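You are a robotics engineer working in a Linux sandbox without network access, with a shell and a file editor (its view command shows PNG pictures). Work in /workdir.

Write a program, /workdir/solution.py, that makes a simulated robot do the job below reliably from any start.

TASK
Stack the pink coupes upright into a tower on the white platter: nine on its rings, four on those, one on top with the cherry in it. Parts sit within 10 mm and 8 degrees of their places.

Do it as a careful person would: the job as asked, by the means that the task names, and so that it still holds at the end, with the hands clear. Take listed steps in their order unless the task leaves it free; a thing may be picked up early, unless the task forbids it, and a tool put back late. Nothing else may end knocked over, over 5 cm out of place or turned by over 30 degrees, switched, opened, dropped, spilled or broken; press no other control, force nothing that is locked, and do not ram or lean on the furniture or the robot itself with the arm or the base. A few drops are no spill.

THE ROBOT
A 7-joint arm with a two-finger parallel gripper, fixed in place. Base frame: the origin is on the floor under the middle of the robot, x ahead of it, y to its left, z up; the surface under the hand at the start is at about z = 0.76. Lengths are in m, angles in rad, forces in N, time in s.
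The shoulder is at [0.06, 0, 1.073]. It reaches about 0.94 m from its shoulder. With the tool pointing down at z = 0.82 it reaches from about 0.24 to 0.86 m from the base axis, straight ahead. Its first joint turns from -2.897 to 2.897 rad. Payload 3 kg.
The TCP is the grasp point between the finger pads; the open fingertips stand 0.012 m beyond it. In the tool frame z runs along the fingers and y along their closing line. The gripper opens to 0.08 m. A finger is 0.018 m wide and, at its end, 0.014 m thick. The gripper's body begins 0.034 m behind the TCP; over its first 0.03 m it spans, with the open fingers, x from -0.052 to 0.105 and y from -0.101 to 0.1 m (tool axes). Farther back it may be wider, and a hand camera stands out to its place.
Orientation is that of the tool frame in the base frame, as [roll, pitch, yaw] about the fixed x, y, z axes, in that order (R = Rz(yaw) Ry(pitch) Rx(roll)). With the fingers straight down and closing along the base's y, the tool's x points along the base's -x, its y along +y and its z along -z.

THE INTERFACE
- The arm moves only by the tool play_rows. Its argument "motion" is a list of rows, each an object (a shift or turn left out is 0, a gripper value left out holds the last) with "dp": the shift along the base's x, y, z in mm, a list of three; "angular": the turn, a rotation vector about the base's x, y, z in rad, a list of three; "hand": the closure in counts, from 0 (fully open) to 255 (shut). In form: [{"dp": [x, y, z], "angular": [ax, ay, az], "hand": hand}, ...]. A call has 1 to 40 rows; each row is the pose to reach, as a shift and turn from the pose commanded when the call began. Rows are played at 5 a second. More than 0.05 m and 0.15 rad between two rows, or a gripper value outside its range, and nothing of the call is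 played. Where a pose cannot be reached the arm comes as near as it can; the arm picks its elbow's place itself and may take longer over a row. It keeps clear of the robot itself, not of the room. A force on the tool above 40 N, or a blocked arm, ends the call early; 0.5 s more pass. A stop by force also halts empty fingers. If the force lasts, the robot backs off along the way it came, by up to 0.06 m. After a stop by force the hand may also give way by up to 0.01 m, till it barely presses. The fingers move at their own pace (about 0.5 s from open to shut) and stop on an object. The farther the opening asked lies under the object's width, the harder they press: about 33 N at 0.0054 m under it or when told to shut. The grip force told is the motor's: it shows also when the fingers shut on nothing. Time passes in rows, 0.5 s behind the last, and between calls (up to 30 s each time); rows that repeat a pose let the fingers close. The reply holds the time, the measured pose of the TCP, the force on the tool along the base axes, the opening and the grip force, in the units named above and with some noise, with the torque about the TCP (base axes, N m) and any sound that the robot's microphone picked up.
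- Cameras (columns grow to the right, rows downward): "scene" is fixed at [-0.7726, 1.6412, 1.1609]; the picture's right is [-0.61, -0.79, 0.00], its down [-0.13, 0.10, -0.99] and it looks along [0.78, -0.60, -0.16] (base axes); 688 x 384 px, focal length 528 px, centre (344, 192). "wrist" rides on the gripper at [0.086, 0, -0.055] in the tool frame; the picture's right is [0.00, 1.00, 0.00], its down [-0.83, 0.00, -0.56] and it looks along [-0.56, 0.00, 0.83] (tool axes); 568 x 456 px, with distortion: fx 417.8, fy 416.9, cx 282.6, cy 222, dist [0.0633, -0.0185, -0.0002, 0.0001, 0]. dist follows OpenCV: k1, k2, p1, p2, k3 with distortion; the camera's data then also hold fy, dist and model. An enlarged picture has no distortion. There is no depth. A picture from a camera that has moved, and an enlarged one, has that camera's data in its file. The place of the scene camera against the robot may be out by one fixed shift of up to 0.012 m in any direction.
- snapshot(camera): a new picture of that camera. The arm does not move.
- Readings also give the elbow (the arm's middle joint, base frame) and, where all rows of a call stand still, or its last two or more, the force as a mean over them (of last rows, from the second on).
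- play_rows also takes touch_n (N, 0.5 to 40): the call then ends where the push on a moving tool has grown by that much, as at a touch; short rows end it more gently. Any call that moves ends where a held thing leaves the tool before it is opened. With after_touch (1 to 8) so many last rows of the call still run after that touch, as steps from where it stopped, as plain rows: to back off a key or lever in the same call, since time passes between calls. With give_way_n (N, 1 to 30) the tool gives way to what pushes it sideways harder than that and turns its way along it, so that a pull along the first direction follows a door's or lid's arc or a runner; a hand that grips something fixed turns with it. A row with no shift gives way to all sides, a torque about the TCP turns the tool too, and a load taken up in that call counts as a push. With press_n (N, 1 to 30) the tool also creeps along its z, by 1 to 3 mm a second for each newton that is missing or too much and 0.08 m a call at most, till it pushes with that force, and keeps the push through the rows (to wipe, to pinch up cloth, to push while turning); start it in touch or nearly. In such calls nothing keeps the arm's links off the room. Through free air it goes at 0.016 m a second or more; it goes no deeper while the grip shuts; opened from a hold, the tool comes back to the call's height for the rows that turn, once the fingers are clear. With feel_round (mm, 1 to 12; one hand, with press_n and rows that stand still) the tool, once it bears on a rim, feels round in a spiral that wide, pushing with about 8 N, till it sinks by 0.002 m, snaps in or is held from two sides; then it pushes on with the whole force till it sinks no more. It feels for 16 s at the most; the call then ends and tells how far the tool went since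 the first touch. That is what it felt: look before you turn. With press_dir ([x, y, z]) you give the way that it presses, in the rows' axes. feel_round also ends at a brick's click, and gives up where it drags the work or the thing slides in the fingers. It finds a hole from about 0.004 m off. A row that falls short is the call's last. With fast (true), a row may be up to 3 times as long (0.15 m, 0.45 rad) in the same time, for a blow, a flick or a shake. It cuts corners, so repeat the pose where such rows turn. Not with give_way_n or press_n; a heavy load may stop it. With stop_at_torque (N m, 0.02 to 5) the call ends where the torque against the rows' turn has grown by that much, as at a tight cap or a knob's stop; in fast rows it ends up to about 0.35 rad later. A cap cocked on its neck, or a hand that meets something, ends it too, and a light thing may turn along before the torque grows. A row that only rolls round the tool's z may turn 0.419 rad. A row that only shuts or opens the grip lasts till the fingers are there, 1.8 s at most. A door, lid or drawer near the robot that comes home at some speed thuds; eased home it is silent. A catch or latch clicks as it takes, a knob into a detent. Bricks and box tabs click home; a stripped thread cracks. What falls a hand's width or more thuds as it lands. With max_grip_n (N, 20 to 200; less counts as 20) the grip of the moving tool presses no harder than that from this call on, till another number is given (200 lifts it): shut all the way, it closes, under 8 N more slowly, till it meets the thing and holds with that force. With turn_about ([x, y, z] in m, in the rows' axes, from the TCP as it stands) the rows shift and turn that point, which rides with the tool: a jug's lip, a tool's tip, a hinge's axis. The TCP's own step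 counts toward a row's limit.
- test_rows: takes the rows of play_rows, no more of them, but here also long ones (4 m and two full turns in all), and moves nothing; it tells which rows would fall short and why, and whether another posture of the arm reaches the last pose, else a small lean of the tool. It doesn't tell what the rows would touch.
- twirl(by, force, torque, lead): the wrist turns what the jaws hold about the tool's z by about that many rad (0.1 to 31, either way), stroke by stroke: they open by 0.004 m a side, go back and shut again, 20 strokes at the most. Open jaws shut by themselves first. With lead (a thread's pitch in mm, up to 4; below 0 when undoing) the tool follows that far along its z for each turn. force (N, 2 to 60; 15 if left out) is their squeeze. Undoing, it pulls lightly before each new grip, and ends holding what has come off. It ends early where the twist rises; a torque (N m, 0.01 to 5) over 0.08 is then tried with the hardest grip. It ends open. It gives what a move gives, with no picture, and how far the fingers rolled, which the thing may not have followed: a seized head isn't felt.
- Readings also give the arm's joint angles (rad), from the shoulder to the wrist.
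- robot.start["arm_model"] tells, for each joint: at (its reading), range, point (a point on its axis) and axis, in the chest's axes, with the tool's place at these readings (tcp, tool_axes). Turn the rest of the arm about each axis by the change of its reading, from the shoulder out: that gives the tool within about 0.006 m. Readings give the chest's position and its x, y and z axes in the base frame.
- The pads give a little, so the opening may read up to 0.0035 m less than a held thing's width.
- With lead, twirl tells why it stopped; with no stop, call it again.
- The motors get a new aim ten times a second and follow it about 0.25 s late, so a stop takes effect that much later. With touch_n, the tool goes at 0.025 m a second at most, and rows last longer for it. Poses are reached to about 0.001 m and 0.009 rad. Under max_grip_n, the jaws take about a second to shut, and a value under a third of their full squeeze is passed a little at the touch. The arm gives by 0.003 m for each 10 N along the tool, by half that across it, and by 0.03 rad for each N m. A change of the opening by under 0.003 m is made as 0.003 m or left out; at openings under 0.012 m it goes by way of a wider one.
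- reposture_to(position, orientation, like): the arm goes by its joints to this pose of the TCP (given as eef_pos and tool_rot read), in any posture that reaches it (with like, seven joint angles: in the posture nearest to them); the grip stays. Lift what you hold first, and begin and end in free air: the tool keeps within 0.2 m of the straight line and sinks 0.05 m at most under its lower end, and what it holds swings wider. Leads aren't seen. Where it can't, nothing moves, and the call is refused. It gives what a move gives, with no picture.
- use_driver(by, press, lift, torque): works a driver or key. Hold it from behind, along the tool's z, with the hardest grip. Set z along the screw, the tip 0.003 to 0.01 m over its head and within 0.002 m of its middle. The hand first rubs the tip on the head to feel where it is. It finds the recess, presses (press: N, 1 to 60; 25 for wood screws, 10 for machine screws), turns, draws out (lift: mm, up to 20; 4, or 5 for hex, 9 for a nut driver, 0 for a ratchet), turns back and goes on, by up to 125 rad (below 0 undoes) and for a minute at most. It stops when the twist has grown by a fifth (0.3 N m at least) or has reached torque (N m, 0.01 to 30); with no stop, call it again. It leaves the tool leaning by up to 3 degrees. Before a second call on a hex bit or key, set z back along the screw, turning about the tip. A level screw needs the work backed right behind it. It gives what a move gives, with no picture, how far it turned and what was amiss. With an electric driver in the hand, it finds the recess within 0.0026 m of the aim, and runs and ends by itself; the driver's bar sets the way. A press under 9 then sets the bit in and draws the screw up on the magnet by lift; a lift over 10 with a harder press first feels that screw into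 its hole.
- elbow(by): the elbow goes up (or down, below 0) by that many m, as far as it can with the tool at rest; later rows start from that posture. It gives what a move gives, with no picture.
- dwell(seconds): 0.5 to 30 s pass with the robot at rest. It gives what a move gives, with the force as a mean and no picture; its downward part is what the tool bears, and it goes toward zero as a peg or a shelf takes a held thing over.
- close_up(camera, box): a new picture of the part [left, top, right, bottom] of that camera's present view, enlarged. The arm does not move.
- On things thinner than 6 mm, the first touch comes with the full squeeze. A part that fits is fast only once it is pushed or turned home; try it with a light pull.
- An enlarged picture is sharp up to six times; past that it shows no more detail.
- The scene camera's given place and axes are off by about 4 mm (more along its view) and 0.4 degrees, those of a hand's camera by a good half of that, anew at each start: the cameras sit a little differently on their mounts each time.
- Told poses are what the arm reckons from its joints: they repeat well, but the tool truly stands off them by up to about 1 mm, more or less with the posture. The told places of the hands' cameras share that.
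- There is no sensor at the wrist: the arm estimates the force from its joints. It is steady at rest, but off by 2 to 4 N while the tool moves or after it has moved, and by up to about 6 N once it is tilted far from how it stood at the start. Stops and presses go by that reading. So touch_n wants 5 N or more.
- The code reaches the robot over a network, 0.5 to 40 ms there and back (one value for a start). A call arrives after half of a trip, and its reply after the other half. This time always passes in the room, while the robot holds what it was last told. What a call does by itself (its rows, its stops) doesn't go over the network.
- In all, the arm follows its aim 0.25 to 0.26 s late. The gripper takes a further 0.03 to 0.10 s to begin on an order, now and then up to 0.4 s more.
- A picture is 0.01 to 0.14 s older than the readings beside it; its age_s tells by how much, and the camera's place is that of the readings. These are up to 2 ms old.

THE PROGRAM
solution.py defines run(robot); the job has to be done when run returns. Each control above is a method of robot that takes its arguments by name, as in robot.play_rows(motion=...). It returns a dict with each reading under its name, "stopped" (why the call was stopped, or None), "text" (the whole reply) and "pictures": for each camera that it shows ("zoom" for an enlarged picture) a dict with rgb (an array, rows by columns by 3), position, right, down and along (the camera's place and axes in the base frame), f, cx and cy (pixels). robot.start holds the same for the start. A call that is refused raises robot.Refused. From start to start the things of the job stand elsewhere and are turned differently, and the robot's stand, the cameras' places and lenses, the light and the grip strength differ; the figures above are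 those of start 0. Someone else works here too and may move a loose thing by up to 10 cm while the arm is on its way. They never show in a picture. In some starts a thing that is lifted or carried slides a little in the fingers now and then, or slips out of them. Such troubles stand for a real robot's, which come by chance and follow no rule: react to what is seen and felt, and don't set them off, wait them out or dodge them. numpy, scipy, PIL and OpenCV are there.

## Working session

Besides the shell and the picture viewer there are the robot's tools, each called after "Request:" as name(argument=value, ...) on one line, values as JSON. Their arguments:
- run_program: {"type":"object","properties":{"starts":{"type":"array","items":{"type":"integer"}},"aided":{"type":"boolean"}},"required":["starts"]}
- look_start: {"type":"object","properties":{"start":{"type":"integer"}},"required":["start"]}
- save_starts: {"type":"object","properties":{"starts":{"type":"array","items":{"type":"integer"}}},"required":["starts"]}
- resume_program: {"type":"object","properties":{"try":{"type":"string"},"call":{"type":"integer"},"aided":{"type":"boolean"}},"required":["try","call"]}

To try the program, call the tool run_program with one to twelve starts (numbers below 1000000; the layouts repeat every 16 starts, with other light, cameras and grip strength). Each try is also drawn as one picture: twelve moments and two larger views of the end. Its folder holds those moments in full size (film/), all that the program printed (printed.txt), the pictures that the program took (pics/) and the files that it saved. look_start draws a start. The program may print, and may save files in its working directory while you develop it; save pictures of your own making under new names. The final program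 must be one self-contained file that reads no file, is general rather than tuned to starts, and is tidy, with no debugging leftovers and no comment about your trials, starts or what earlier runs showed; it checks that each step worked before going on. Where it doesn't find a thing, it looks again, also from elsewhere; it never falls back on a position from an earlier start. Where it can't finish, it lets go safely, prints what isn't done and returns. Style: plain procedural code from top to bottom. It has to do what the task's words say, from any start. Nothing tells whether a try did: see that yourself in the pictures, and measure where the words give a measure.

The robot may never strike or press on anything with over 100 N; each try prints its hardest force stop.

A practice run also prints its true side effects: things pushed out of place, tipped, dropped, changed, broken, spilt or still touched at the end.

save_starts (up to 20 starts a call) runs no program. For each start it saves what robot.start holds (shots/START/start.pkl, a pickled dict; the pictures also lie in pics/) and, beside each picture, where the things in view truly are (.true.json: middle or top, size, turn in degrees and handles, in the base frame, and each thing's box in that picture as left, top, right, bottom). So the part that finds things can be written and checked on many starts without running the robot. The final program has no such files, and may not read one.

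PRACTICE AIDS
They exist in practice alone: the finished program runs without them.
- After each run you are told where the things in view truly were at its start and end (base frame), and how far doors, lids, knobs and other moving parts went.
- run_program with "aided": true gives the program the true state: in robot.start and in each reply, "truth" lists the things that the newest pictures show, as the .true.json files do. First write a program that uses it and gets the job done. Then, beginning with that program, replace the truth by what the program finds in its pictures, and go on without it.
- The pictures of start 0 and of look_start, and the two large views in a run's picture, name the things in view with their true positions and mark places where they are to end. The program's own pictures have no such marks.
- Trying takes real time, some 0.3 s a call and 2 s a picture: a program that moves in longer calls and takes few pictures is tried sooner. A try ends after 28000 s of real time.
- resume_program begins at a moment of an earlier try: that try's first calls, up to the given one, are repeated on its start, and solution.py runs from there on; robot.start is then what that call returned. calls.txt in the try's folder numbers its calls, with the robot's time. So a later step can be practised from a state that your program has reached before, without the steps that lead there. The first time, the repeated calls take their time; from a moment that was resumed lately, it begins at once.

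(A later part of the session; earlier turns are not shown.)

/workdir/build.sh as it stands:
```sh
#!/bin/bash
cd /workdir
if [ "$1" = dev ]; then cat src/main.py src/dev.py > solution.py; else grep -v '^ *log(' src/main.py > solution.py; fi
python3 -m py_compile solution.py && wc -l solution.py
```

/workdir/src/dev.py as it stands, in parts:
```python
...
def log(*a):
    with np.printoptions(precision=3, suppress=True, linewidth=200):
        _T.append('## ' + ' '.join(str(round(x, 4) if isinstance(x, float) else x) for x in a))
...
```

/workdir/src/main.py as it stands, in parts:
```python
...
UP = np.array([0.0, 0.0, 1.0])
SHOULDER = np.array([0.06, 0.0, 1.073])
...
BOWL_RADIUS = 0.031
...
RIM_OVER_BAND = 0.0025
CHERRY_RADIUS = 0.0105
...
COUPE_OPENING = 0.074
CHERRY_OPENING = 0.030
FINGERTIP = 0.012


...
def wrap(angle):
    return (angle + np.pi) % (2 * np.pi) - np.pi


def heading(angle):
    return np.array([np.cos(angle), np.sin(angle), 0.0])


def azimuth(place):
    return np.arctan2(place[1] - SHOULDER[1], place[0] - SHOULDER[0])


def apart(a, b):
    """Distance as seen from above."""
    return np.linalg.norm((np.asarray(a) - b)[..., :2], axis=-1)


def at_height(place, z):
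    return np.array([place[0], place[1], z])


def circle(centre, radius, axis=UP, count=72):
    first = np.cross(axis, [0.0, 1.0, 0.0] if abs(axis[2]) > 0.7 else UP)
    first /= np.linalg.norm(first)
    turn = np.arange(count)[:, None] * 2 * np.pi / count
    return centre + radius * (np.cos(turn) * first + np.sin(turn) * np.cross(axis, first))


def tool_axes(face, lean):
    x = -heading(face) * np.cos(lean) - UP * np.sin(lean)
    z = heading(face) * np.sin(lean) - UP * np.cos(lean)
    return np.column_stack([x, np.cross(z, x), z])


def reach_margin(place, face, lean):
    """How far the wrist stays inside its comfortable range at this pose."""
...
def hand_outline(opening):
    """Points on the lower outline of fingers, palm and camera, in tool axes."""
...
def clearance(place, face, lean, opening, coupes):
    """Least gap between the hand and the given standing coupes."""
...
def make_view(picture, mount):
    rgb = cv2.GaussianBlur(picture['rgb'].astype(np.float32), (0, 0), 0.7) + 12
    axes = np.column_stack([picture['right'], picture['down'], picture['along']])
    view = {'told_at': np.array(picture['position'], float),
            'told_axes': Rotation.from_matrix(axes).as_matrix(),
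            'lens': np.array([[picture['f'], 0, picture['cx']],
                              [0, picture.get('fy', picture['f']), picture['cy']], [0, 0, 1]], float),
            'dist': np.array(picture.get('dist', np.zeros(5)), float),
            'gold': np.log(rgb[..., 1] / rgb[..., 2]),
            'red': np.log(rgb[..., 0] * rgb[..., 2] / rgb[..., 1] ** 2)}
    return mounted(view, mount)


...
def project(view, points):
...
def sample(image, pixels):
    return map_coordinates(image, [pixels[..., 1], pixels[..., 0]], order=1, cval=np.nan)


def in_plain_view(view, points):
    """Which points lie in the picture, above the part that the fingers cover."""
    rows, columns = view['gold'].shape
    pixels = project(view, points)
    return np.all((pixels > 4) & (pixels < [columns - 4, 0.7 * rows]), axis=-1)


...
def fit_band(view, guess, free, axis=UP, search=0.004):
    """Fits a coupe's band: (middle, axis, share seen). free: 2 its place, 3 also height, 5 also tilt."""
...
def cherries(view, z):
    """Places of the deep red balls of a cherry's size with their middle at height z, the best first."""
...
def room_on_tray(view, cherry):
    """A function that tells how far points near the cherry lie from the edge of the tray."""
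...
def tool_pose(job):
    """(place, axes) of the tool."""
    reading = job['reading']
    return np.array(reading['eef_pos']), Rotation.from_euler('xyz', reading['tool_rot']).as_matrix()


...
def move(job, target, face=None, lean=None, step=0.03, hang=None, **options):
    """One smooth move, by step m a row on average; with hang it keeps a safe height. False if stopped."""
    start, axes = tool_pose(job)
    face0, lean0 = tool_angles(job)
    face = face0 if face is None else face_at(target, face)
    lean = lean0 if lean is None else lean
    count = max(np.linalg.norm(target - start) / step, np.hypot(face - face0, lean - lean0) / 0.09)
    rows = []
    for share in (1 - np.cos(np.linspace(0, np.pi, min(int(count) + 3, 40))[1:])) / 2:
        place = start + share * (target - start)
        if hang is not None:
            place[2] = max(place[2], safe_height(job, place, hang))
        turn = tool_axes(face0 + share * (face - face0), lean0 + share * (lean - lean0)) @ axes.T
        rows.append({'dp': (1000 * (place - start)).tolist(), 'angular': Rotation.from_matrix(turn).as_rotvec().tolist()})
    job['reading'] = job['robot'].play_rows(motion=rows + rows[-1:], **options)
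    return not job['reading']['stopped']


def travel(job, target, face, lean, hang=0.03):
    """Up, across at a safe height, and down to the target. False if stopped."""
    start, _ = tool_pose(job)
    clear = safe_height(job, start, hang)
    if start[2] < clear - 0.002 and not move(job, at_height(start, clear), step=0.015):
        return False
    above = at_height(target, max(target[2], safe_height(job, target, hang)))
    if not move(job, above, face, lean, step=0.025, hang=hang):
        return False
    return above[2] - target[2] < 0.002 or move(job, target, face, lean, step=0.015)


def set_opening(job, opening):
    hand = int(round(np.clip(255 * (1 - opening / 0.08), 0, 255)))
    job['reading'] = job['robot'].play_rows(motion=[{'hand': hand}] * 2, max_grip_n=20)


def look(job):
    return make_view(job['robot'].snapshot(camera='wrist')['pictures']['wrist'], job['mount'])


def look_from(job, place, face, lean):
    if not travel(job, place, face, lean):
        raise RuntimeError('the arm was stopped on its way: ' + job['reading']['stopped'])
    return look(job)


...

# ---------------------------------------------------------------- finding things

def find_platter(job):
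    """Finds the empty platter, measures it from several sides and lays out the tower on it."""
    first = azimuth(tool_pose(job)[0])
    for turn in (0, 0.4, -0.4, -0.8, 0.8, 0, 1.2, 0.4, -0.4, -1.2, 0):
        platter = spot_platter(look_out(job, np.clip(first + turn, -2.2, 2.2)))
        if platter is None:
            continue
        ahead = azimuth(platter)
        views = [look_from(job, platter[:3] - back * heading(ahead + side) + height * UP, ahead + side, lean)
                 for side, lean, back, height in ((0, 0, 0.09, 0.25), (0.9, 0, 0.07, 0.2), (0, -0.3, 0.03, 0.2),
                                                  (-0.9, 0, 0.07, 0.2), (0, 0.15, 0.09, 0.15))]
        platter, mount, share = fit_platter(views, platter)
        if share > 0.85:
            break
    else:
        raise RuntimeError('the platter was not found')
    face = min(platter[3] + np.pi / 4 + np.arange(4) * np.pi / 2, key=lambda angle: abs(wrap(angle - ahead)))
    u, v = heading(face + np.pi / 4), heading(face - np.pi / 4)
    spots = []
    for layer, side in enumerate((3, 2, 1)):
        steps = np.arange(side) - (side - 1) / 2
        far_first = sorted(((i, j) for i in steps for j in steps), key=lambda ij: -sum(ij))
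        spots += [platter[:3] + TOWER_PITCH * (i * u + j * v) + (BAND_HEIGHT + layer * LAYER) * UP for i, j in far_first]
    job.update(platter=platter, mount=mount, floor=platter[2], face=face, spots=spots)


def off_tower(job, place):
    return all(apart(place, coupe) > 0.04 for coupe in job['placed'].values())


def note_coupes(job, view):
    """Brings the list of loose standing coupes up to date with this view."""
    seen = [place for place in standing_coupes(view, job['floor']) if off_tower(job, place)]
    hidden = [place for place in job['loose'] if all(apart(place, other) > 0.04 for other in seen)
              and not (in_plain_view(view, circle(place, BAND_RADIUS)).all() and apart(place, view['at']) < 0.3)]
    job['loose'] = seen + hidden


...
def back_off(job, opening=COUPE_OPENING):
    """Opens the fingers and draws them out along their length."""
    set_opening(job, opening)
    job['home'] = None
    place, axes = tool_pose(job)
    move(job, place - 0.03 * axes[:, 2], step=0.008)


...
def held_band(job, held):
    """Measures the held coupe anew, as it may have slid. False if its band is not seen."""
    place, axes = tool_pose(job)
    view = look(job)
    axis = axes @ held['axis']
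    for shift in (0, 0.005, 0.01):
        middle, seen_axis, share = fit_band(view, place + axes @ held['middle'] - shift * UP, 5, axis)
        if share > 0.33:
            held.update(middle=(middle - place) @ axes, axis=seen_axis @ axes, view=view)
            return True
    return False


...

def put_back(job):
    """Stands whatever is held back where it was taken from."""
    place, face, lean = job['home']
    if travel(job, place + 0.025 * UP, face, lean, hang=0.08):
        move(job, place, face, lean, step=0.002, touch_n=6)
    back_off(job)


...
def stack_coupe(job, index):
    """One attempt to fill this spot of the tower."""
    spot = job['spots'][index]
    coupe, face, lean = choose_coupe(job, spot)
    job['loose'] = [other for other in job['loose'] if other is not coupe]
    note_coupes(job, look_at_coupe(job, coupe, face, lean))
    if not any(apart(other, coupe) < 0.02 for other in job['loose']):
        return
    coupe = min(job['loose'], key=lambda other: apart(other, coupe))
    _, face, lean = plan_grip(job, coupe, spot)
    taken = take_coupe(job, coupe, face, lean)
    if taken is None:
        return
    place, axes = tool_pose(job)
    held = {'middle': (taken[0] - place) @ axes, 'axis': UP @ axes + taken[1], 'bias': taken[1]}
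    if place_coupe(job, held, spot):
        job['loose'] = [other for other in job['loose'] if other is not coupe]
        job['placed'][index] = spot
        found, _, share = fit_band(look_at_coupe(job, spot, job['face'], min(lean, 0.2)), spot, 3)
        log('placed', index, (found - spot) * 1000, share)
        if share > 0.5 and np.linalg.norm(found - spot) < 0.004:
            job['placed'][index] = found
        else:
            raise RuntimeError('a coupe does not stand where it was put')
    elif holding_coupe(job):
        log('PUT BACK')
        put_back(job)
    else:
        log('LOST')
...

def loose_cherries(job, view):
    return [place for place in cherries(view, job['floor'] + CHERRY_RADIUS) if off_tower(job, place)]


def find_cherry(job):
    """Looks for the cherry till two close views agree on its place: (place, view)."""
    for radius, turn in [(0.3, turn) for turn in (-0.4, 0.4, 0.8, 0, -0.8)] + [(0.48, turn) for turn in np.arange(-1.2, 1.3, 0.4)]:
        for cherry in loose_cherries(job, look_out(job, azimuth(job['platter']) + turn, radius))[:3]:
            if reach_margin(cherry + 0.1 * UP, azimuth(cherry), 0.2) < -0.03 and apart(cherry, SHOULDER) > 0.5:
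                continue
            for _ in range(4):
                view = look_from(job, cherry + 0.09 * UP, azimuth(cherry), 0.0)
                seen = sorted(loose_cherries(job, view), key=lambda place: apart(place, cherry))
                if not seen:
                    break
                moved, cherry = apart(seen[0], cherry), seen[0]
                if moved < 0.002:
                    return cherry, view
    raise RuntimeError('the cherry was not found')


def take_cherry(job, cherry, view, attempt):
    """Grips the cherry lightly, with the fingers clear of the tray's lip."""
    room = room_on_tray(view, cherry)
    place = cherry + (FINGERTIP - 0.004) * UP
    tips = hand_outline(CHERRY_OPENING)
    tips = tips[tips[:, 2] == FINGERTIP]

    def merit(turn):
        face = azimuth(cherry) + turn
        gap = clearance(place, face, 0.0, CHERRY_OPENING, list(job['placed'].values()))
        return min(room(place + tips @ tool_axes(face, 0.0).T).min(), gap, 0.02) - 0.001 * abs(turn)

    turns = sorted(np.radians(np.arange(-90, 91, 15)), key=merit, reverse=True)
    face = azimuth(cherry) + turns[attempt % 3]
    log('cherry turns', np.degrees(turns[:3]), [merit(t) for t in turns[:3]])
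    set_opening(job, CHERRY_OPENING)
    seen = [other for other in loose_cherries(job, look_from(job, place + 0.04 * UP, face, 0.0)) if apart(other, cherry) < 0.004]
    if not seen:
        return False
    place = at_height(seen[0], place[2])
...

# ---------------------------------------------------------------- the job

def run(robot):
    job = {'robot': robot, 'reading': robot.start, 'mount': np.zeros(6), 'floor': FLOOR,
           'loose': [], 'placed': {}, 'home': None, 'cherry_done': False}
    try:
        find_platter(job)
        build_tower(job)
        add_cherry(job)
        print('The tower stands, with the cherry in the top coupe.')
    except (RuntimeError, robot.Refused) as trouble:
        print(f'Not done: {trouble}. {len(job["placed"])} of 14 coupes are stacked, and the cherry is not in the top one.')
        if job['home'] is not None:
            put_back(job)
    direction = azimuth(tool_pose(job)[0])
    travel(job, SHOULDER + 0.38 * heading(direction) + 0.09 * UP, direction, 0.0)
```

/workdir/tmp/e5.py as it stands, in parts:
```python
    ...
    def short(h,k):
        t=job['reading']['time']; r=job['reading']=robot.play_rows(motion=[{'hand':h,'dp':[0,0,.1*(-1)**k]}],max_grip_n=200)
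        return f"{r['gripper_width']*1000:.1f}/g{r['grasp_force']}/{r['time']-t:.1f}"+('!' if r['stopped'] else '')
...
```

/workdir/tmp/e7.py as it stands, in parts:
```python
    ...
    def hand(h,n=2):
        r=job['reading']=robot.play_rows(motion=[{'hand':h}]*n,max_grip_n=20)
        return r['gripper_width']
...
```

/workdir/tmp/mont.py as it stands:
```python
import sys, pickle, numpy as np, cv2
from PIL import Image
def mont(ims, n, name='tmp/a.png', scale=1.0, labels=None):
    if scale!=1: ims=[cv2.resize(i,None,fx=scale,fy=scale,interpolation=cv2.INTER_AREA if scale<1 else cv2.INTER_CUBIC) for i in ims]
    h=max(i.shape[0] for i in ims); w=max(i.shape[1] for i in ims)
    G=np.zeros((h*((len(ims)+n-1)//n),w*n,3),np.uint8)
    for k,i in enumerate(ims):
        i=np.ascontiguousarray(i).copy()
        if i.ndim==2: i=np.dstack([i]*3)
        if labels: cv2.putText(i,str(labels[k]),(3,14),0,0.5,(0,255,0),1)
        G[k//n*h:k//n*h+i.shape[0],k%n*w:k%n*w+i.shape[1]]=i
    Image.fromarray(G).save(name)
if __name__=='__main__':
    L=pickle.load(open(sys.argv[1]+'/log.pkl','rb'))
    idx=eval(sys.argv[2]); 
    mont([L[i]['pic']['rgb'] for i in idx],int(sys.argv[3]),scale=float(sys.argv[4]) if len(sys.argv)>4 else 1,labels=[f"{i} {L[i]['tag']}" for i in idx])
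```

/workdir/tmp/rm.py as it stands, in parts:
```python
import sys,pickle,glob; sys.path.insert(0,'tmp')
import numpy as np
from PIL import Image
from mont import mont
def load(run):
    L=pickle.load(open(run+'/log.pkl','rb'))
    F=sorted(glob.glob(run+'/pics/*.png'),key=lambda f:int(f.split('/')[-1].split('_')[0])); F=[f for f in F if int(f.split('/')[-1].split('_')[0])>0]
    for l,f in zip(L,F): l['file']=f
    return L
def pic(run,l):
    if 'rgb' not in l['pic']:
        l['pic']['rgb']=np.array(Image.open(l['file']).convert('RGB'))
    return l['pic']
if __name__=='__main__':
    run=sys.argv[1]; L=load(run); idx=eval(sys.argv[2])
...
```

Request:
resume_program(try="runs/006_start5", call=353, aided=true)

```text
start 5: the program ran to its end; ended at 734 s after 159 calls; force stops 0; side effects: none; picture: runs/016_start5/film.png
truly, at the start (base frame, m): white platter middle [0.368, 0.553, 0.767], turned -47.0 degrees; pink coupe glass middle [-0.075, 0.763, 0.807], turned -45.0 degrees; pink coupe glass middle [-0.012, 0.701, 0.807], turned -45.0 degrees; pink coupe glass middle [0.05, 0.639, 0.807], turned -45.0 degrees; pink coupe glass middle [0.127, 0.573, 0.807], turned -98.0 degrees; pink coupe glass middle [0.056, 0.769, 0.807], turned -45.0 degrees; pink coupe glass middle [0.118, 0.706, 0.807], turned -45.0 degrees; pink coupe glass middle [0.19, 0.654, 0.807], turned -105.0 degrees; pink coupe glass middle [0.455, 0.234, 0.807], turned -45.0 degrees; pink coupe glass middle [0.517, 0.172, 0.807], turned -45.0 degrees; pink coupe glass middle [0.579, 0.11, 0.807], turned -45.0 degrees; pink coupe glass middle [0.447, 0.353, 0.807], turned -170.0 degrees; pink coupe glass middle [0.522, 0.302, 0.807], turned -45.0 degrees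; pink coupe glass middle [0.585, 0.24, 0.807], turned -45.0 degrees; pink coupe glass middle [0.647, 0.178, 0.807], turned -45.0 degrees; cocktail cherry middle [0.392, 0.296, 0.776], turned -45.0 degrees
truly, at the end (base frame, m): white platter middle [0.368, 0.553, 0.767], turned -47.0 degrees; pink coupe glass middle [0.367, 0.553, 0.976], turned -57.0 degrees; pink coupe glass middle [0.414, 0.553, 0.892], turned -53.0 degrees; pink coupe glass middle [0.366, 0.461, 0.807], turned -47.0 degrees; pink coupe glass middle [0.414, 0.505, 0.807], turned -93.0 degrees; pink coupe glass middle [0.367, 0.508, 0.892], turned -47.0 degrees; pink coupe glass middle [0.322, 0.555, 0.892], turned -42.0 degrees; pink coupe glass middle [0.37, 0.602, 0.892], turned -105.0 degrees; pink coupe glass middle [0.371, 0.647, 0.807], turned 33.0 degrees; pink coupe glass middle [0.416, 0.598, 0.807], turned 33.0 degrees; pink coupe glass middle [0.462, 0.552, 0.807], turned 32.0 degrees; pink coupe glass middle [0.325, 0.602, 0.807], turned -121.0 degrees; pink coupe glass middle [0.369, 0.554, 0.807], turned 36.0 degrees; cocktail cherry middle [0.392, 0.296, 0.776], turned -61.0 degrees; glass tray middle [0.519, 0.237, 0.766], turned -45.0 degrees; dip dish middle [0.657, 0.361, 0.78], turned -45.0 degrees
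0 191 1 [-0.4 -0.1 18. ] 20.1/g0.2/z793.6/F-1.0 20.3/g0.8/z783.2/F1.3/2.8s 20.3/g0.8/z786.3/F-1.0 [0.779] [0.776]
0 191 0 [ 0.2  0.2 18.6] 20.3/g0.1/z794.4/F-0.7 20.5/g0.8/z783.5/F0.8/2.8s 20.5/g0.6/z786.1/F-0.8 [0.778] [0.776]
0 191 3 [ 0.   0.6 18.7] 19.6/g0.1/z794.9/F0.3 20.1/g1.8/z783.8/F1.5/2.8s 20.1/g1.6/z785.9/F-0.7 [0.778] [0.776]
0 191 1 [ 0.5 -0.1 17.9] 20.1/g0.1/z793.5/F-2.0 20.3/g0.7/z784.2/F-0.1/2.8s 20.3/g0.9/z786.7/F-0.8 [0.778] [0.776]
0.0005 191 0 [ 0.2 -0.3 19.5] 20.3/g0.0/z795.3/F-0.1 20.5/g0.4/z783.2/F2.2/2.9s 20.5/g1.2/z786.5/F-1.1 [0.779] [0.776]
-0.0005 191 1 [ 0.5  0.2 18. ] 19.6/g0.0/z794.1/F-0.5 20.1/g1.0/z784.8/F2.5/2.8s 20.1/g1.5/z786.5/F-0.5 [0.778] [0.776]
0 192 0 [ 0.5  0.3 19. ] 20.1/g0.0/z794.8/F-2.3 20.3/g0.9/z783.9/F2.5/2.8s 20.3/g1.1/z786.1/F0.0 [0.778] [0.776]
0 192 0 [ 0.8 -0.1 19. ] 19.4/g0.1/z794.8/F-0.9 19.9/g1.8/z784.4/F2.0/2.8s 19.9/g2.5/z786.2/F-1.6 [0.778] [0.776]
0.0005 192 1 [-0.6  0.3 18.4] 19.9/g0.1/z794.1/F0.5 20.1/g0.9/z784.0/F1.0/2.8s 20.3/g0.8/z786.0/F-0.4 [0.778] [0.776]
0.001 191 2 [ 0.7  0.2 18.4] 20.3/g0.0/z794.4/F-1.4 20.5/g1.2/z784.3/F0.8/2.8s 20.5/g0.8/z786.9/F-1.1 [0.779] [0.776]
-0.001 191 3 [-0.1  1.2 19. ] 20.5/g0.0/z795.1/F-0.1 20.5/g0.9/z783.3/F1.7/2.7s 20.7/g0.6/z786.3/F-0.1 [0.779] [0.776]
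0 193 0 [-0.4  0.3 18.4] 19.8/g0.1/z794.2/F-1.1 20.1/g1.2/z784.3/F1.5/2.8s 20.1/g2.2/z786.1/F0.4 [0.778] [0.776]
0.0015 191 1 [-0.7  0.1 19. ] 20.1/g0.0/z794.8/F-0.4 20.3/g0.5/z784.0/F1.1/2.8s 20.3/g1.3/z786.2/F-0.1 [0.778] [0.776]
```

```bash
cd /workdir
cat > tmp/t5.py <<'E'
import sys,pickle,json,glob; sys.path.insert(0,'src'); sys.path.insert(0,'tmp')
from main import *
from rm import load,pic
from mont import mont
np.set_printoptions(precision=2,suppress=True,linewidth=200)
ims=[]
for s in (5,7,8,11):
    run=f'runs/006_start{s}'; L=load(run); j=pickle.load(open(run+'/job.pkl','rb')); Y=[]
    for l in L:
        if l['tag'].startswith('held_band'):
            v=make_view(pic(run,l),j['mount']); P=np.array(l['r']['eef_pos']); A=Rotation.from_euler('xyz',l['r']['tool_rot']).as_matrix()
            m,a,sh=fit_band(v,P-.006*A[:,2],5); Y.append((m-P)@A*1000)
        if 'cherry_in' in l['tag']:
            v=make_view(pic(run,l),j['mount']); c=project(v,j['placed'][13]-.0155*UP).astype(int)
            ims+=[l['pic']['rgb'][c[1]-70:c[1]+70,c[0]-70:c[0]+70],np.clip(v['red'][c[1]-70:c[1]+70,c[0]-70:c[0]+70]*200,0,255).astype(np.uint8)]
            print(' red centre',np.median(v['red'][c[1]-10:c[1]+10,c[0]-10:c[0]+10]))
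    print(s,np.median(Y,0),np.std(Y,0))
mont(ims,4,scale=2)
for s in range(16):
    T={}
    for f in glob.glob(f'shots/{s}/pics/*.true.json'):
        d=json.load(open(f)); d=d if isinstance(d,list) else d.get('things',d)
        for t in d: T[(t['name'],tuple(t['centre']))]=t
    P=[t for t in T.values() if 'platter' in t['name']]
    if not P: print(s,'no platter'); continue
    p=np.array(P[0]['centre']); y=np.radians(P[0]['yaw']+90); u,v=heading(y),heading(y+np.pi/2)
    C=np.array([t['centre'] for t in T.values() if 'coupe' in t['name']])-p; H=np.array([t['centre'] for t in T.values() if 'cherry' in t['name']]).reshape(-1,3)-p
    print(s,'az-depth %.0f'%np.degrees(wrap(azimuth(p)-y)),'r %.2f'%apart(p,SHOULDER),len(C),'depth',(C@u).min().round(3),(C@u).max().round(3),'lat',np.abs(C@v).min().round(3),np.abs(C@v).max().round(3),'cherry',H@u,H@v)
E
python3 tmp/t5.py
```

```text
 red centre 0.7746036
5 [-0.52  0.06 -5.64] [0.56 0.21 0.45]
 red centre 1.0647898
7 [ 0.42  0.42 -5.69] [0.76 0.19 0.47]
 red centre 0.9127214
8 [-0.98  0.33 -5.14] [0.46 0.25 0.55]
 red centre 0.55432665
11 [-0.49  0.08 -5.24] [0.47 0.22 0.61]
0 az-depth 10 r 0.66 14 depth -0.161 -0.029 lat 0.192 0.468 cherry [-0.14] [-0.22]
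1 az-depth 15 r 0.52 14 depth -0.188 -0.071 lat 0.193 0.462 cherry [-0.18] [-0.17]
2 az-depth 6 r 0.65 14 depth -0.186 0.006 lat 0.195 0.471 cherry [-0.14] [-0.19]
3 az-depth 2 r 0.72 14 depth -0.195 -0.033 lat 0.187 0.469 cherry [-0.18] [-0.19]
4 az-depth 14 r 0.58 14 depth -0.185 -0.075 lat 0.191 0.462 cherry [-0.17] [-0.2]
5 az-depth 18 r 0.63 14 depth -0.181 -0.052 lat 0.179 0.468 cherry [-0.16] [-0.2]
6 az-depth 13 r 0.53 14 depth -0.195 -0.071 lat 0.193 0.466 cherry [-0.18] [-0.18]
7 az-depth 13 r 0.59 14 depth -0.176 -0.06 lat 0.188 0.469 cherry [-0.16] [-0.21]
8 az-depth 16 r 0.51 14 depth -0.164 -0.032 lat 0.188 0.468 cherry [-0.11] [-0.18]
9 az-depth 6 r 0.72 14 depth -0.187 -0.057 lat 0.195 0.47 cherry [-0.16] [-0.21]
10 az-depth 14 r 0.58 14 depth -0.189 -0.054 lat 0.18 0.491 cherry [-0.15] [-0.22]
11 az-depth 23 r 0.65 14 depth -0.185 -0.032 lat 0.186 0.474 cherry [-0.15] [-0.21]
12 az-depth -168 r 0.61 14 depth 0.017 0.18 lat 0.187 0.471 cherry [0.15] [0.19]
13 az-depth 24 r 0.61 14 depth -0.13 -0.022 lat 0.193 0.473 cherry [-0.11] [-0.21]
14 az-depth 16 r 0.66 14 depth -0.159 -0.013 lat 0.189 0.473 cherry [-0.13] [-0.2]
15 az-depth 20 r 0.65 14 depth -0.252 -0.041 lat 0.2 0.479 cherry [-0.15] [-0.19]
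```

View /workdir/tmp/a.png

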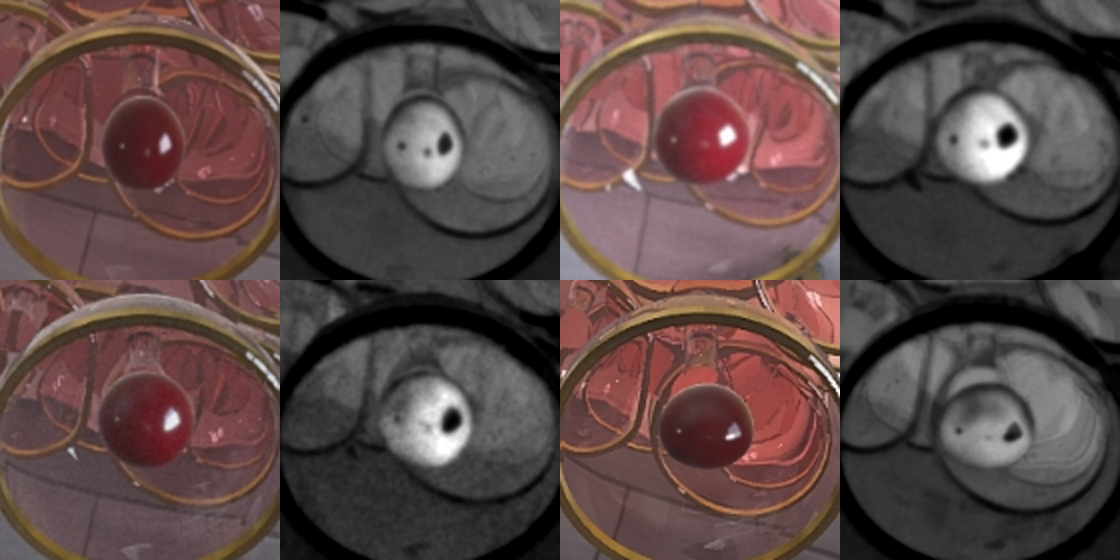

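```bash
cd /workdir && cat > tmp/t6.py <<'E'
import sys,pickle,json,glob; sys.path.insert(0,'src'); sys.path.insert(0,'tmp')
from main import *
from mont import mont
from PIL import Image
j=pickle.load(open('runs/006_start5/job.pkl','rb')); ims=[]
for f in ('runs/007_start5/pics/401_wrist',sorted(glob.glob('runs/010_start5/pics/*wrist.json'))[-4][:-5]):
    p=json.load(open(f+'.json')); p['rgb']=np.array(Image.open(f+'.png').convert('RGB')); print({k:v for k,v in p.items() if k!='rgb'})
    v=make_view(p,j['mount']); c=cherries(v,j['floor']+.0105)[0]
    print(c,project(v,c))
    R=v['told_axes']; ty=R[:,0]; tx=-.83*R[:,1]-.56*R[:,2]; tz=-.56*R[:,1]+.83*R[:,2]; tcp=v['told_at']-.086*tx+.055*tz
    im=cv2.resize(p['rgb'],None,fx=3,fy=3)
    for q in [tcp+tz*.008,c]: cv2.circle(im,tuple((project(v,q)*3+1).astype(int)),4,(0,255,0) if q is c else (0,255,255),-1)
    m=cv2.resize((v['red']>.4).astype(np.uint8),None,fx=3,fy=3); cv2.drawContours(im,cv2.findContours(m,0,1)[0],-1,(0,255,0),1)
    ims.append(im[800:1368,500:1200])
mont(ims,2)
E
python3 tmp/t6.py
```

```text
{'position': [0.3075, 0.3031, 0.8378], 'right': [0.0544, 0.9985, 0.0102], 'down': [0.826, -0.0508, 0.5614], 'along': [0.5611, -0.0221, -0.8275], 'f': 417.8, 'cx': 282.6, 'cy': 222.0, 'fy': 416.9, 'dist': [0.0633, -0.0185, -0.0002, 0.0001, 0], 'model': 'radial', 'age_s': 0.025}
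[0.39247482 0.29756735 0.77532611] [274.28469707 362.26940588]
{'position': [0.3077, 0.3009, 0.838], 'right': [0.0545, 0.9985, 0.0107], 'down': [0.8258, -0.051, 0.5617], 'along': [0.5614, -0.0218, -0.8273], 'f': 417.8, 'cx': 282.6, 'cy': 222.0, 'fy': 416.9, 'dist': [0.0633, -0.0185, -0.0002, 0.0001, 0], 'model': 'radial', 'age_s': 0.031}
[0.39228035 0.29702019 0.77532611] [280.90466263 360.06900449]
```

View /workdir/tmp/a.png

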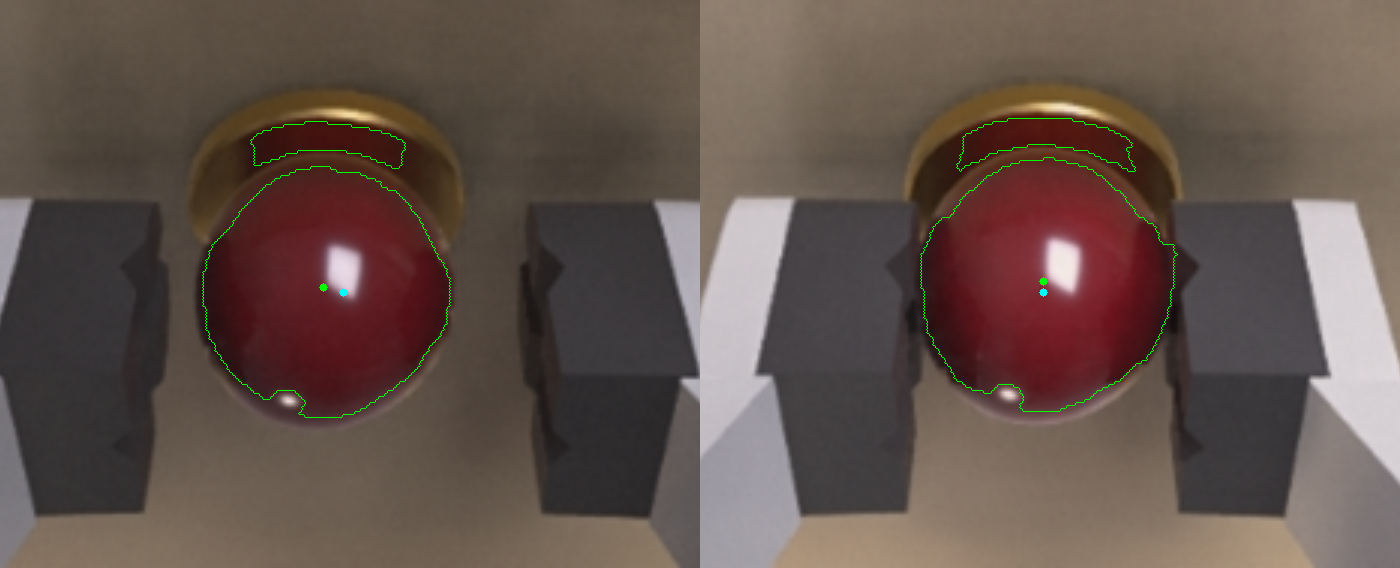

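```bash
cd /workdir && cat > tmp/t7.py <<'E'
import sys,pickle,json,glob; sys.path.insert(0,'src'); sys.path.insert(0,'tmp')
from main import *
from rm import load
np.set_printoptions(precision=2,suppress=True,linewidth=200)
for s in (5,7):
    L=load(f'runs/006_start{s}'); O=[]
    for l in L:
        P=np.array(l['r']['eef_pos']); A=Rotation.from_euler('xyz',l['r']['tool_rot']).as_matrix()
        O.append(np.r_[(l['pic']['position']-P)@A*1000, np.array(l['pic']['right'])@A*1000])
    O=np.array(O); print(s,O.mean(0),O.std(0)); print(O[-12:,:3].T); print([l['r']['tool_rot'] for l in L[-5:]])
E
python3 tmp/t7.py
```

```text
5 [ 84.98   0.08 -54.     1.46 999.99  -0.46] [0.24 0.48 0.18 0.58 0.05 0.74]
[[ 84.79  84.99  84.99  84.97  84.84  84.93  85.    85.12  84.84  84.84  85.39  84.65]
 [ -0.08   0.1   -0.47  -0.35  -0.57  -0.3   -0.13  -0.41   0.55   0.65   0.77   0.47]
 [-54.06 -54.12 -53.9  -53.85 -53.98 -54.22 -53.94 -53.77 -54.14 -53.97 -54.03 -53.73]]
[[3.138, 0.171, -1.602], [3.136, 0.004, -2.475], [3.14, 0.002, -2.412], [-3.138, -0.002, 3.086], [-3.142, -0.002, -2.08]]
7 [  86.37   -0.11  -54.19    0.57 1000.01   -0.34] [0.32 0.45 0.18 0.55 0.03 0.61]
[[ 86.51  86.65  86.61  86.44  86.54  86.54  86.3   86.6   86.19  86.18  85.69  86.52]
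 [  0.17   0.28   0.13   0.49   0.27   0.01  -0.01   0.26  -0.72  -0.67  -0.69  -0.42]
 [-54.33 -54.3  -54.43 -54.08 -54.29 -54.22 -54.56 -54.18 -53.97 -54.54 -53.93 -53.83]]
[[3.14, 0.18, -1.569], [-3.141, -0.005, -2.527], [-3.14, 0.004, -2.534], [3.142, -0.002, 2.96], [3.133, -0.002, -2.126]]
```

```bash
cd /workdir
python3 - <<'E'
s=open('src/main.py').read()
def rep(a,b,n=1):
    global s
    assert s.count(a)>=1,a
    s=s.replace(a,b)
rep("""CHERRY_OPENING = 0.030
""","""CHERRY_OPENING = 0.020  # a little under its width: the pads hold it with 1 or 2 N
""")
rep("""            'gold': np.log""","""            'green': rgb[..., 1],
            'gold': np.log""")
rep('''with hang it keeps a safe height. False if stopped."""''','''with hang it keeps a safe height. False if it fell short."""''')
rep("""    return not job['reading']['stopped']

""","""    return not job['reading']['stopped'] and np.linalg.norm(tool_pose(job)[0] - place) < 0.005

""")
rep('''and down to the target. False if stopped."""''','''and down to the target. False if it fell short."""''')
a=s.index("def look_from("); b=s.index("# ---------------------------------------------------------------- finding things")
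s=s[:a]+'''def lookout(direction, radius=0.38):
    """A place high over the near edge of the table."""
    return SHOULDER + radius * heading(direction) + 0.09 * UP


def straighten_arm(job, direction):
    """Goes to the lookout and brings the elbow upright over the line to the hand."""
    travel(job, lookout(direction), direction, 0.0)
    reading = job['reading']
    if reading['eef_pos'][2] > SHOULDER[2]:
        job['reading'] = job['robot'].reposture_to(position=reading['eef_pos'], orientation=reading['tool_rot'],
                                                   like=[azimuth(reading['eef_pos']), -0.35, 0, 1.9, 0, 1.5, 0])


def look_from(job, place, face, lean):
    if not travel(job, place, face, lean):
        log('SHORT', place, tool_pose(job)[0])
        straighten_arm(job, azimuth(tool_pose(job)[0]))
        if not travel(job, place, face, lean):
            raise RuntimeError('the arm did not get to where it was sent')
    return look(job)


def look_out(job, direction, radius=0.38):
    """A wide view of the table in this direction from the robot."""
    return look_from(job, lookout(direction, radius), direction, 0.0)


'''+s[b:]
rep("""        ahead = azimuth(platter)
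""","""        ahead = azimuth(platter)
        straighten_arm(job, ahead)
""")
rep("""    job.update(platter=platter, mount=mount, floor=platter[2], face=face, spots=spots)


def off_tower(job, place):
    return all(apart(place, coupe) > 0.04 for coupe in job['placed'].values())
""","""    away = max((u, v), key=lambda way: way @ heading(ahead))
    job.update(platter=platter, mount=mount, floor=platter[2], face=face, spots=spots, away=away)


def lies_loose(job, place):
    \"\"\"Whether a place is in the strip of the table that holds trays and platter, and not in the tower.\"\"\"
    offset = at_height(place - job['platter'][:3], 0)
    return (-0.36 < offset @ job['away'] < 0.12 and np.linalg.norm(offset) < 0.65
            and all(apart(place, coupe) > 0.04 for coupe in job['placed'].values()))
""")
rep("if off_tower(job, place)]\n    hidden","if lies_loose(job, place)]\n    hidden")
rep("""            held.update(middle=(middle - place) @ axes, axis=seen_axis @ axes, view=view)
""","""            held.update(middle=(middle - place) @ axes, axis=seen_axis @ axes, view=view)
            job['midline'].append(sideways(view, middle))
""")
rep("""def in_plain_view(""",'''def sideways(view, place):
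    """How far a place lies to the right of the camera, which is along the closing line."""
    return (place - view['at']) @ view['axes'][:, 0]


def in_plain_view(''')
rep("""    spot = job['spots'][index]
    coupe, face, lean = choose_coupe""","""    spot = job['spots'][index]
    if abs(job['reading']['joint angles'][2]) > 0.9:
        log('STRAIGHTEN')
        straighten_arm(job, azimuth(job['platter']))
    coupe, face, lean = choose_coupe""")
rep("""        put_back(job)
    else:
        log('LOST')""","""        put_back(job)
        straighten_arm(job, azimuth(job['platter']))
    else:
        log('LOST')""")
rep("if share > 0.5 and np.linalg.norm(found - spot) < 0.004:","if share > 0.5 and np.linalg.norm(found - spot) < 0.007:")
a=s.index("def loose_cherries("); b=s.index("# ---------------------------------------------------------------- the job")
s=s[:a]+'''def loose_cherries(job, view):
    """The cherries on the table that are not seen through the tower."""
    found = []
    for place in cherries(view, job['floor'] + CHERRY_RADIUS):
        sight = np.linspace(place, view['at'], 40)[:, None]
        tower = np.array(list(job['placed'].values()))
        if lies_loose(job, place) and not np.any((apart(sight, tower) < BOWL_RADIUS) & (sight[..., 2] < tower[:, 2])):
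            found.append(place)
    return found


def find_cherry(job):
    """Looks for the cherry till two close views agree on its place: (place, view)."""
    for radius, turn in [(0.3, turn) for turn in (-0.4, 0.4, 0.8, 0, -0.8)] + [(0.48, turn) for turn in np.arange(-1.2, 1.3, 0.4)]:
        for cherry in loose_cherries(job, look_out(job, azimuth(job['platter']) + turn, radius))[:3]:
            for _ in range(4):
                place, face = cherry + 0.09 * UP, azimuth(cherry)
                if reach_margin(place, face, 0.0) < -0.02 or clearance(place, face, 0.0, 0.08, list(job['placed'].values())) < 0.005:
                    break
                view = look_from(job, place, face, 0.0)
                seen = sorted(loose_cherries(job, view), key=lambda other: apart(other, cherry))
                if not seen:
                    break
                moved, cherry = apart(seen[0], cherry), seen[0]
                if moved < 0.002:
                    return cherry, view
    raise RuntimeError('the cherry was not found')


def preset_opening(job, opening):
    """Sets the empty fingers to about this opening, and leaves the order so wide that they will not squeeze."""
    for wider in (0.005, 0.0043, 0.0047, 0.006, 0.0053):
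        set_opening(job, opening + wider)
        set_opening(job, opening)
        if abs(job['reading']['gripper_width'] - opening) < 0.00035:
            break
    set_opening(job, job['reading']['gripper_width'] + 0.0009)


def centre_over_cherry(job, cherry):
    """Shifts the hand till the cherry lies midway between the fingers. False if the cherry has gone."""
    for _ in range(6):
        view = look(job)
        seen = [place for place in cherries(view, cherry[2]) if apart(place, cherry) < 0.005]
        if not seen:
            return False
        place, axes = tool_pose(job)
        along, across = (seen[0] - place) @ axes[:, 0], sideways(view, seen[0]) - np.median(job['midline'])
        log('centre', along * 1000, across * 1000)
        if abs(along) < 0.0015 and abs(across) < 0.0005:
            break
        move(job, place + along * axes[:, 0] + across * axes[:, 1])
    return abs(across) < 0.0012


def holding_cherry(job):
    place = tool_pose(job)[0] - CHERRY_DEPTH * UP
    return any(apart(seen, place) < 0.008 for seen in cherries(look(job), place[2]))


def take_cherry(job, cherry, view, attempt):
    """Slides the fingers down over the cherry, clear of the tray's lip: shutting them on it would dent it."""
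    room = room_on_tray(view, cherry)
    place = cherry + CHERRY_DEPTH * UP
    tips = hand_outline(CHERRY_OPENING)
    tips = tips[tips[:, 2] == FINGERTIP]

    def merit(turn):
        face = azimuth(cherry) + turn
        gap = clearance(place, face, 0.0, CHERRY_OPENING, list(job['placed'].values()))
        return min(room(place + tips @ tool_axes(face, 0.0).T).min(), gap, 0.02) - 0.001 * abs(turn)

    face = azimuth(cherry) + sorted(np.radians(np.arange(-90, 91, 15)), key=merit, reverse=True)[attempt % 3]
    log('cherry face', np.degrees(face - azimuth(cherry)), merit(face - azimuth(cherry)))
    preset_opening(job, CHERRY_OPENING - 0.0003 * min(attempt, 3))
    if not (move(job, place + 0.05 * UP, face, 0.0, step=0.01) and move(job, place + 0.017 * UP, face, 0.0, step=0.004, touch_n=7)):
        return False
    if not centre_over_cherry(job, cherry):
        return False
    above = tool_pose(job)[0]
    move(job, at_height(above, place[2]), step=0.0013, touch_n=8)
    job['home'] = (tool_pose(job)[0], face, 0.0)
    if move(job, above, step=0.003) and holding_cherry(job):
        return True
    job['home'] = None
    return False


def cherry_in_coupe(job, coupe):
    """Whether a dark red patch lies at the bottom of this coupe's bowl."""
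    view = look_from(job, coupe + 0.09 * UP, azimuth(coupe), 0.0)
    rest = coupe - 0.0155 * UP
    towards = (view['at'] - rest) / np.linalg.norm(view['at'] - rest)
    inside, around = (project(view, np.vstack([circle(rest, radius, towards) for radius in radii]))
                      for radii in ((0.002, 0.004, 0.006), (0.015, 0.018)))
    darkness = np.nanmedian(sample(view['green'], inside)) / np.nanmedian(sample(view['green'], around))
    log('in coupe', darkness, np.nanmedian(sample(view['red'], inside)))
    return darkness < 0.7 and np.nanmedian(sample(view['red'], inside)) > 0.35


def add_cherry(job):
    top = job['placed'][len(job['spots']) - 1]
    # The fingers cannot open inside the bowl, so their tips stay just over the rim.
    release = top + (RIM_OVER_BAND + FINGERTIP + 0.002) * UP
    for attempt in range(8):
        straighten_arm(job, azimuth(top))
        if not take_cherry(job, *find_cherry(job), attempt):
            log('CHERRY NOT TAKEN')
            continue
        if travel(job, release + 0.02 * UP, azimuth(top), 0.0, hang=0.02):
            move(job, release, step=0.003, touch_n=6)
            back_off(job, 0.026)
        elif holding_cherry(job):
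            put_back(job, 0.026)
        job['home'] = None
        if cherry_in_coupe(job, top):
            return
        log('CHERRY LOST')
    raise RuntimeError('the cherry could not be brought into the top coupe')


'''+s[b:]
rep("FINGERTIP = 0.012\n","CHERRY_DEPTH = 0.0075  # of its middle under the TCP\nFINGERTIP = 0.012\n")
rep("""def put_back(job):""","""def put_back(job, opening=COUPE_OPENING):""")
rep("""        move(job, place, face, lean, step=0.002, touch_n=6)
    back_off(job)""","""        move(job, place, face, lean, step=0.002, touch_n=6)
    back_off(job, opening)""")
rep("'loose': [], 'placed': {}, 'home': None, 'cherry_done': False}","'loose': [], 'placed': {}, 'home': None, 'midline': []}")
rep("""    travel(job, SHOULDER + 0.38 * heading(direction) + 0.09 * UP, direction, 0.0)""","""    travel(job, lookout(direction), direction, 0.0)""")
open('src/main.py','w').write(s)
E
cat > tmp/t8.py <<'E'
import sys,pickle,json,glob; sys.path.insert(0,'src'); sys.path.insert(0,'tmp')
import main
from main import *
from rm import load,pic
main.log=lambda *a: print(*a,end=' | ')
for s in (5,7,8,11):
    run=f'runs/006_start{s}'; L=load(run); j=pickle.load(open(run+'/job.pkl','rb'))
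    k=[i for i,l in enumerate(L) if 'find_cherry' in l['tag']][0]-1
    for l in [L[k]]+[l for l in L if 'cherry_in' in l['tag']]:
        main.look_from=lambda *a: make_view(pic(run,l),j['mount'])
        print(s,cherry_in_coupe(j,j['placed'][13]))
E
python3 tmp/t8.py; ./build.sh dev
```

```text
in coupe 0.94499433 0.5579336 | 5 False
in coupe 0.5697051 0.75914556 | 5 True
in coupe 0.93218446 0.5050421 | 7 False
in coupe 0.5219976 1.0577536 | 7 True
in coupe 0.93238074 0.38351837 | 8 False
in coupe 0.56186503 0.8778451 | 8 True
in coupe 1.139474 0.51754785 | 11 False
in coupe 0.6098058 0.5957657 | 11 True
839 solution.py
```

```bash
cd /workdir && sed -i 's/darkness < 0.7 and/darkness < 0.77 and/' src/main.py && ./build.sh dev && cat > tmp/sum.sh <<'E'
#!/bin/bash
# usage: sum.sh 017
for d in /workdir/runs/$1_start*; do echo "== $(basename $d) straighten $(grep -c STRAIGHTEN $d/log.txt) maxerr $(grep '## placed' $d/log.txt | python3 -c "
import sys,re,numpy as np
E=[[float(x) for x in re.search(r'\[(.*)\]',l).group(1).split()] for l in sys.stdin]
print(np.abs(E).max(0) if E else '')")"; grep "^## \|STOP" $d/log.txt | grep -v "## placed\|STRAIGHTEN\|## centre" | sed -E 's/ q\[[^]]*\]//' | cut -c1-170 | head -${2:-10}; done
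E
chmod +x tmp/sum.sh
```

```text
839 solution.py
```

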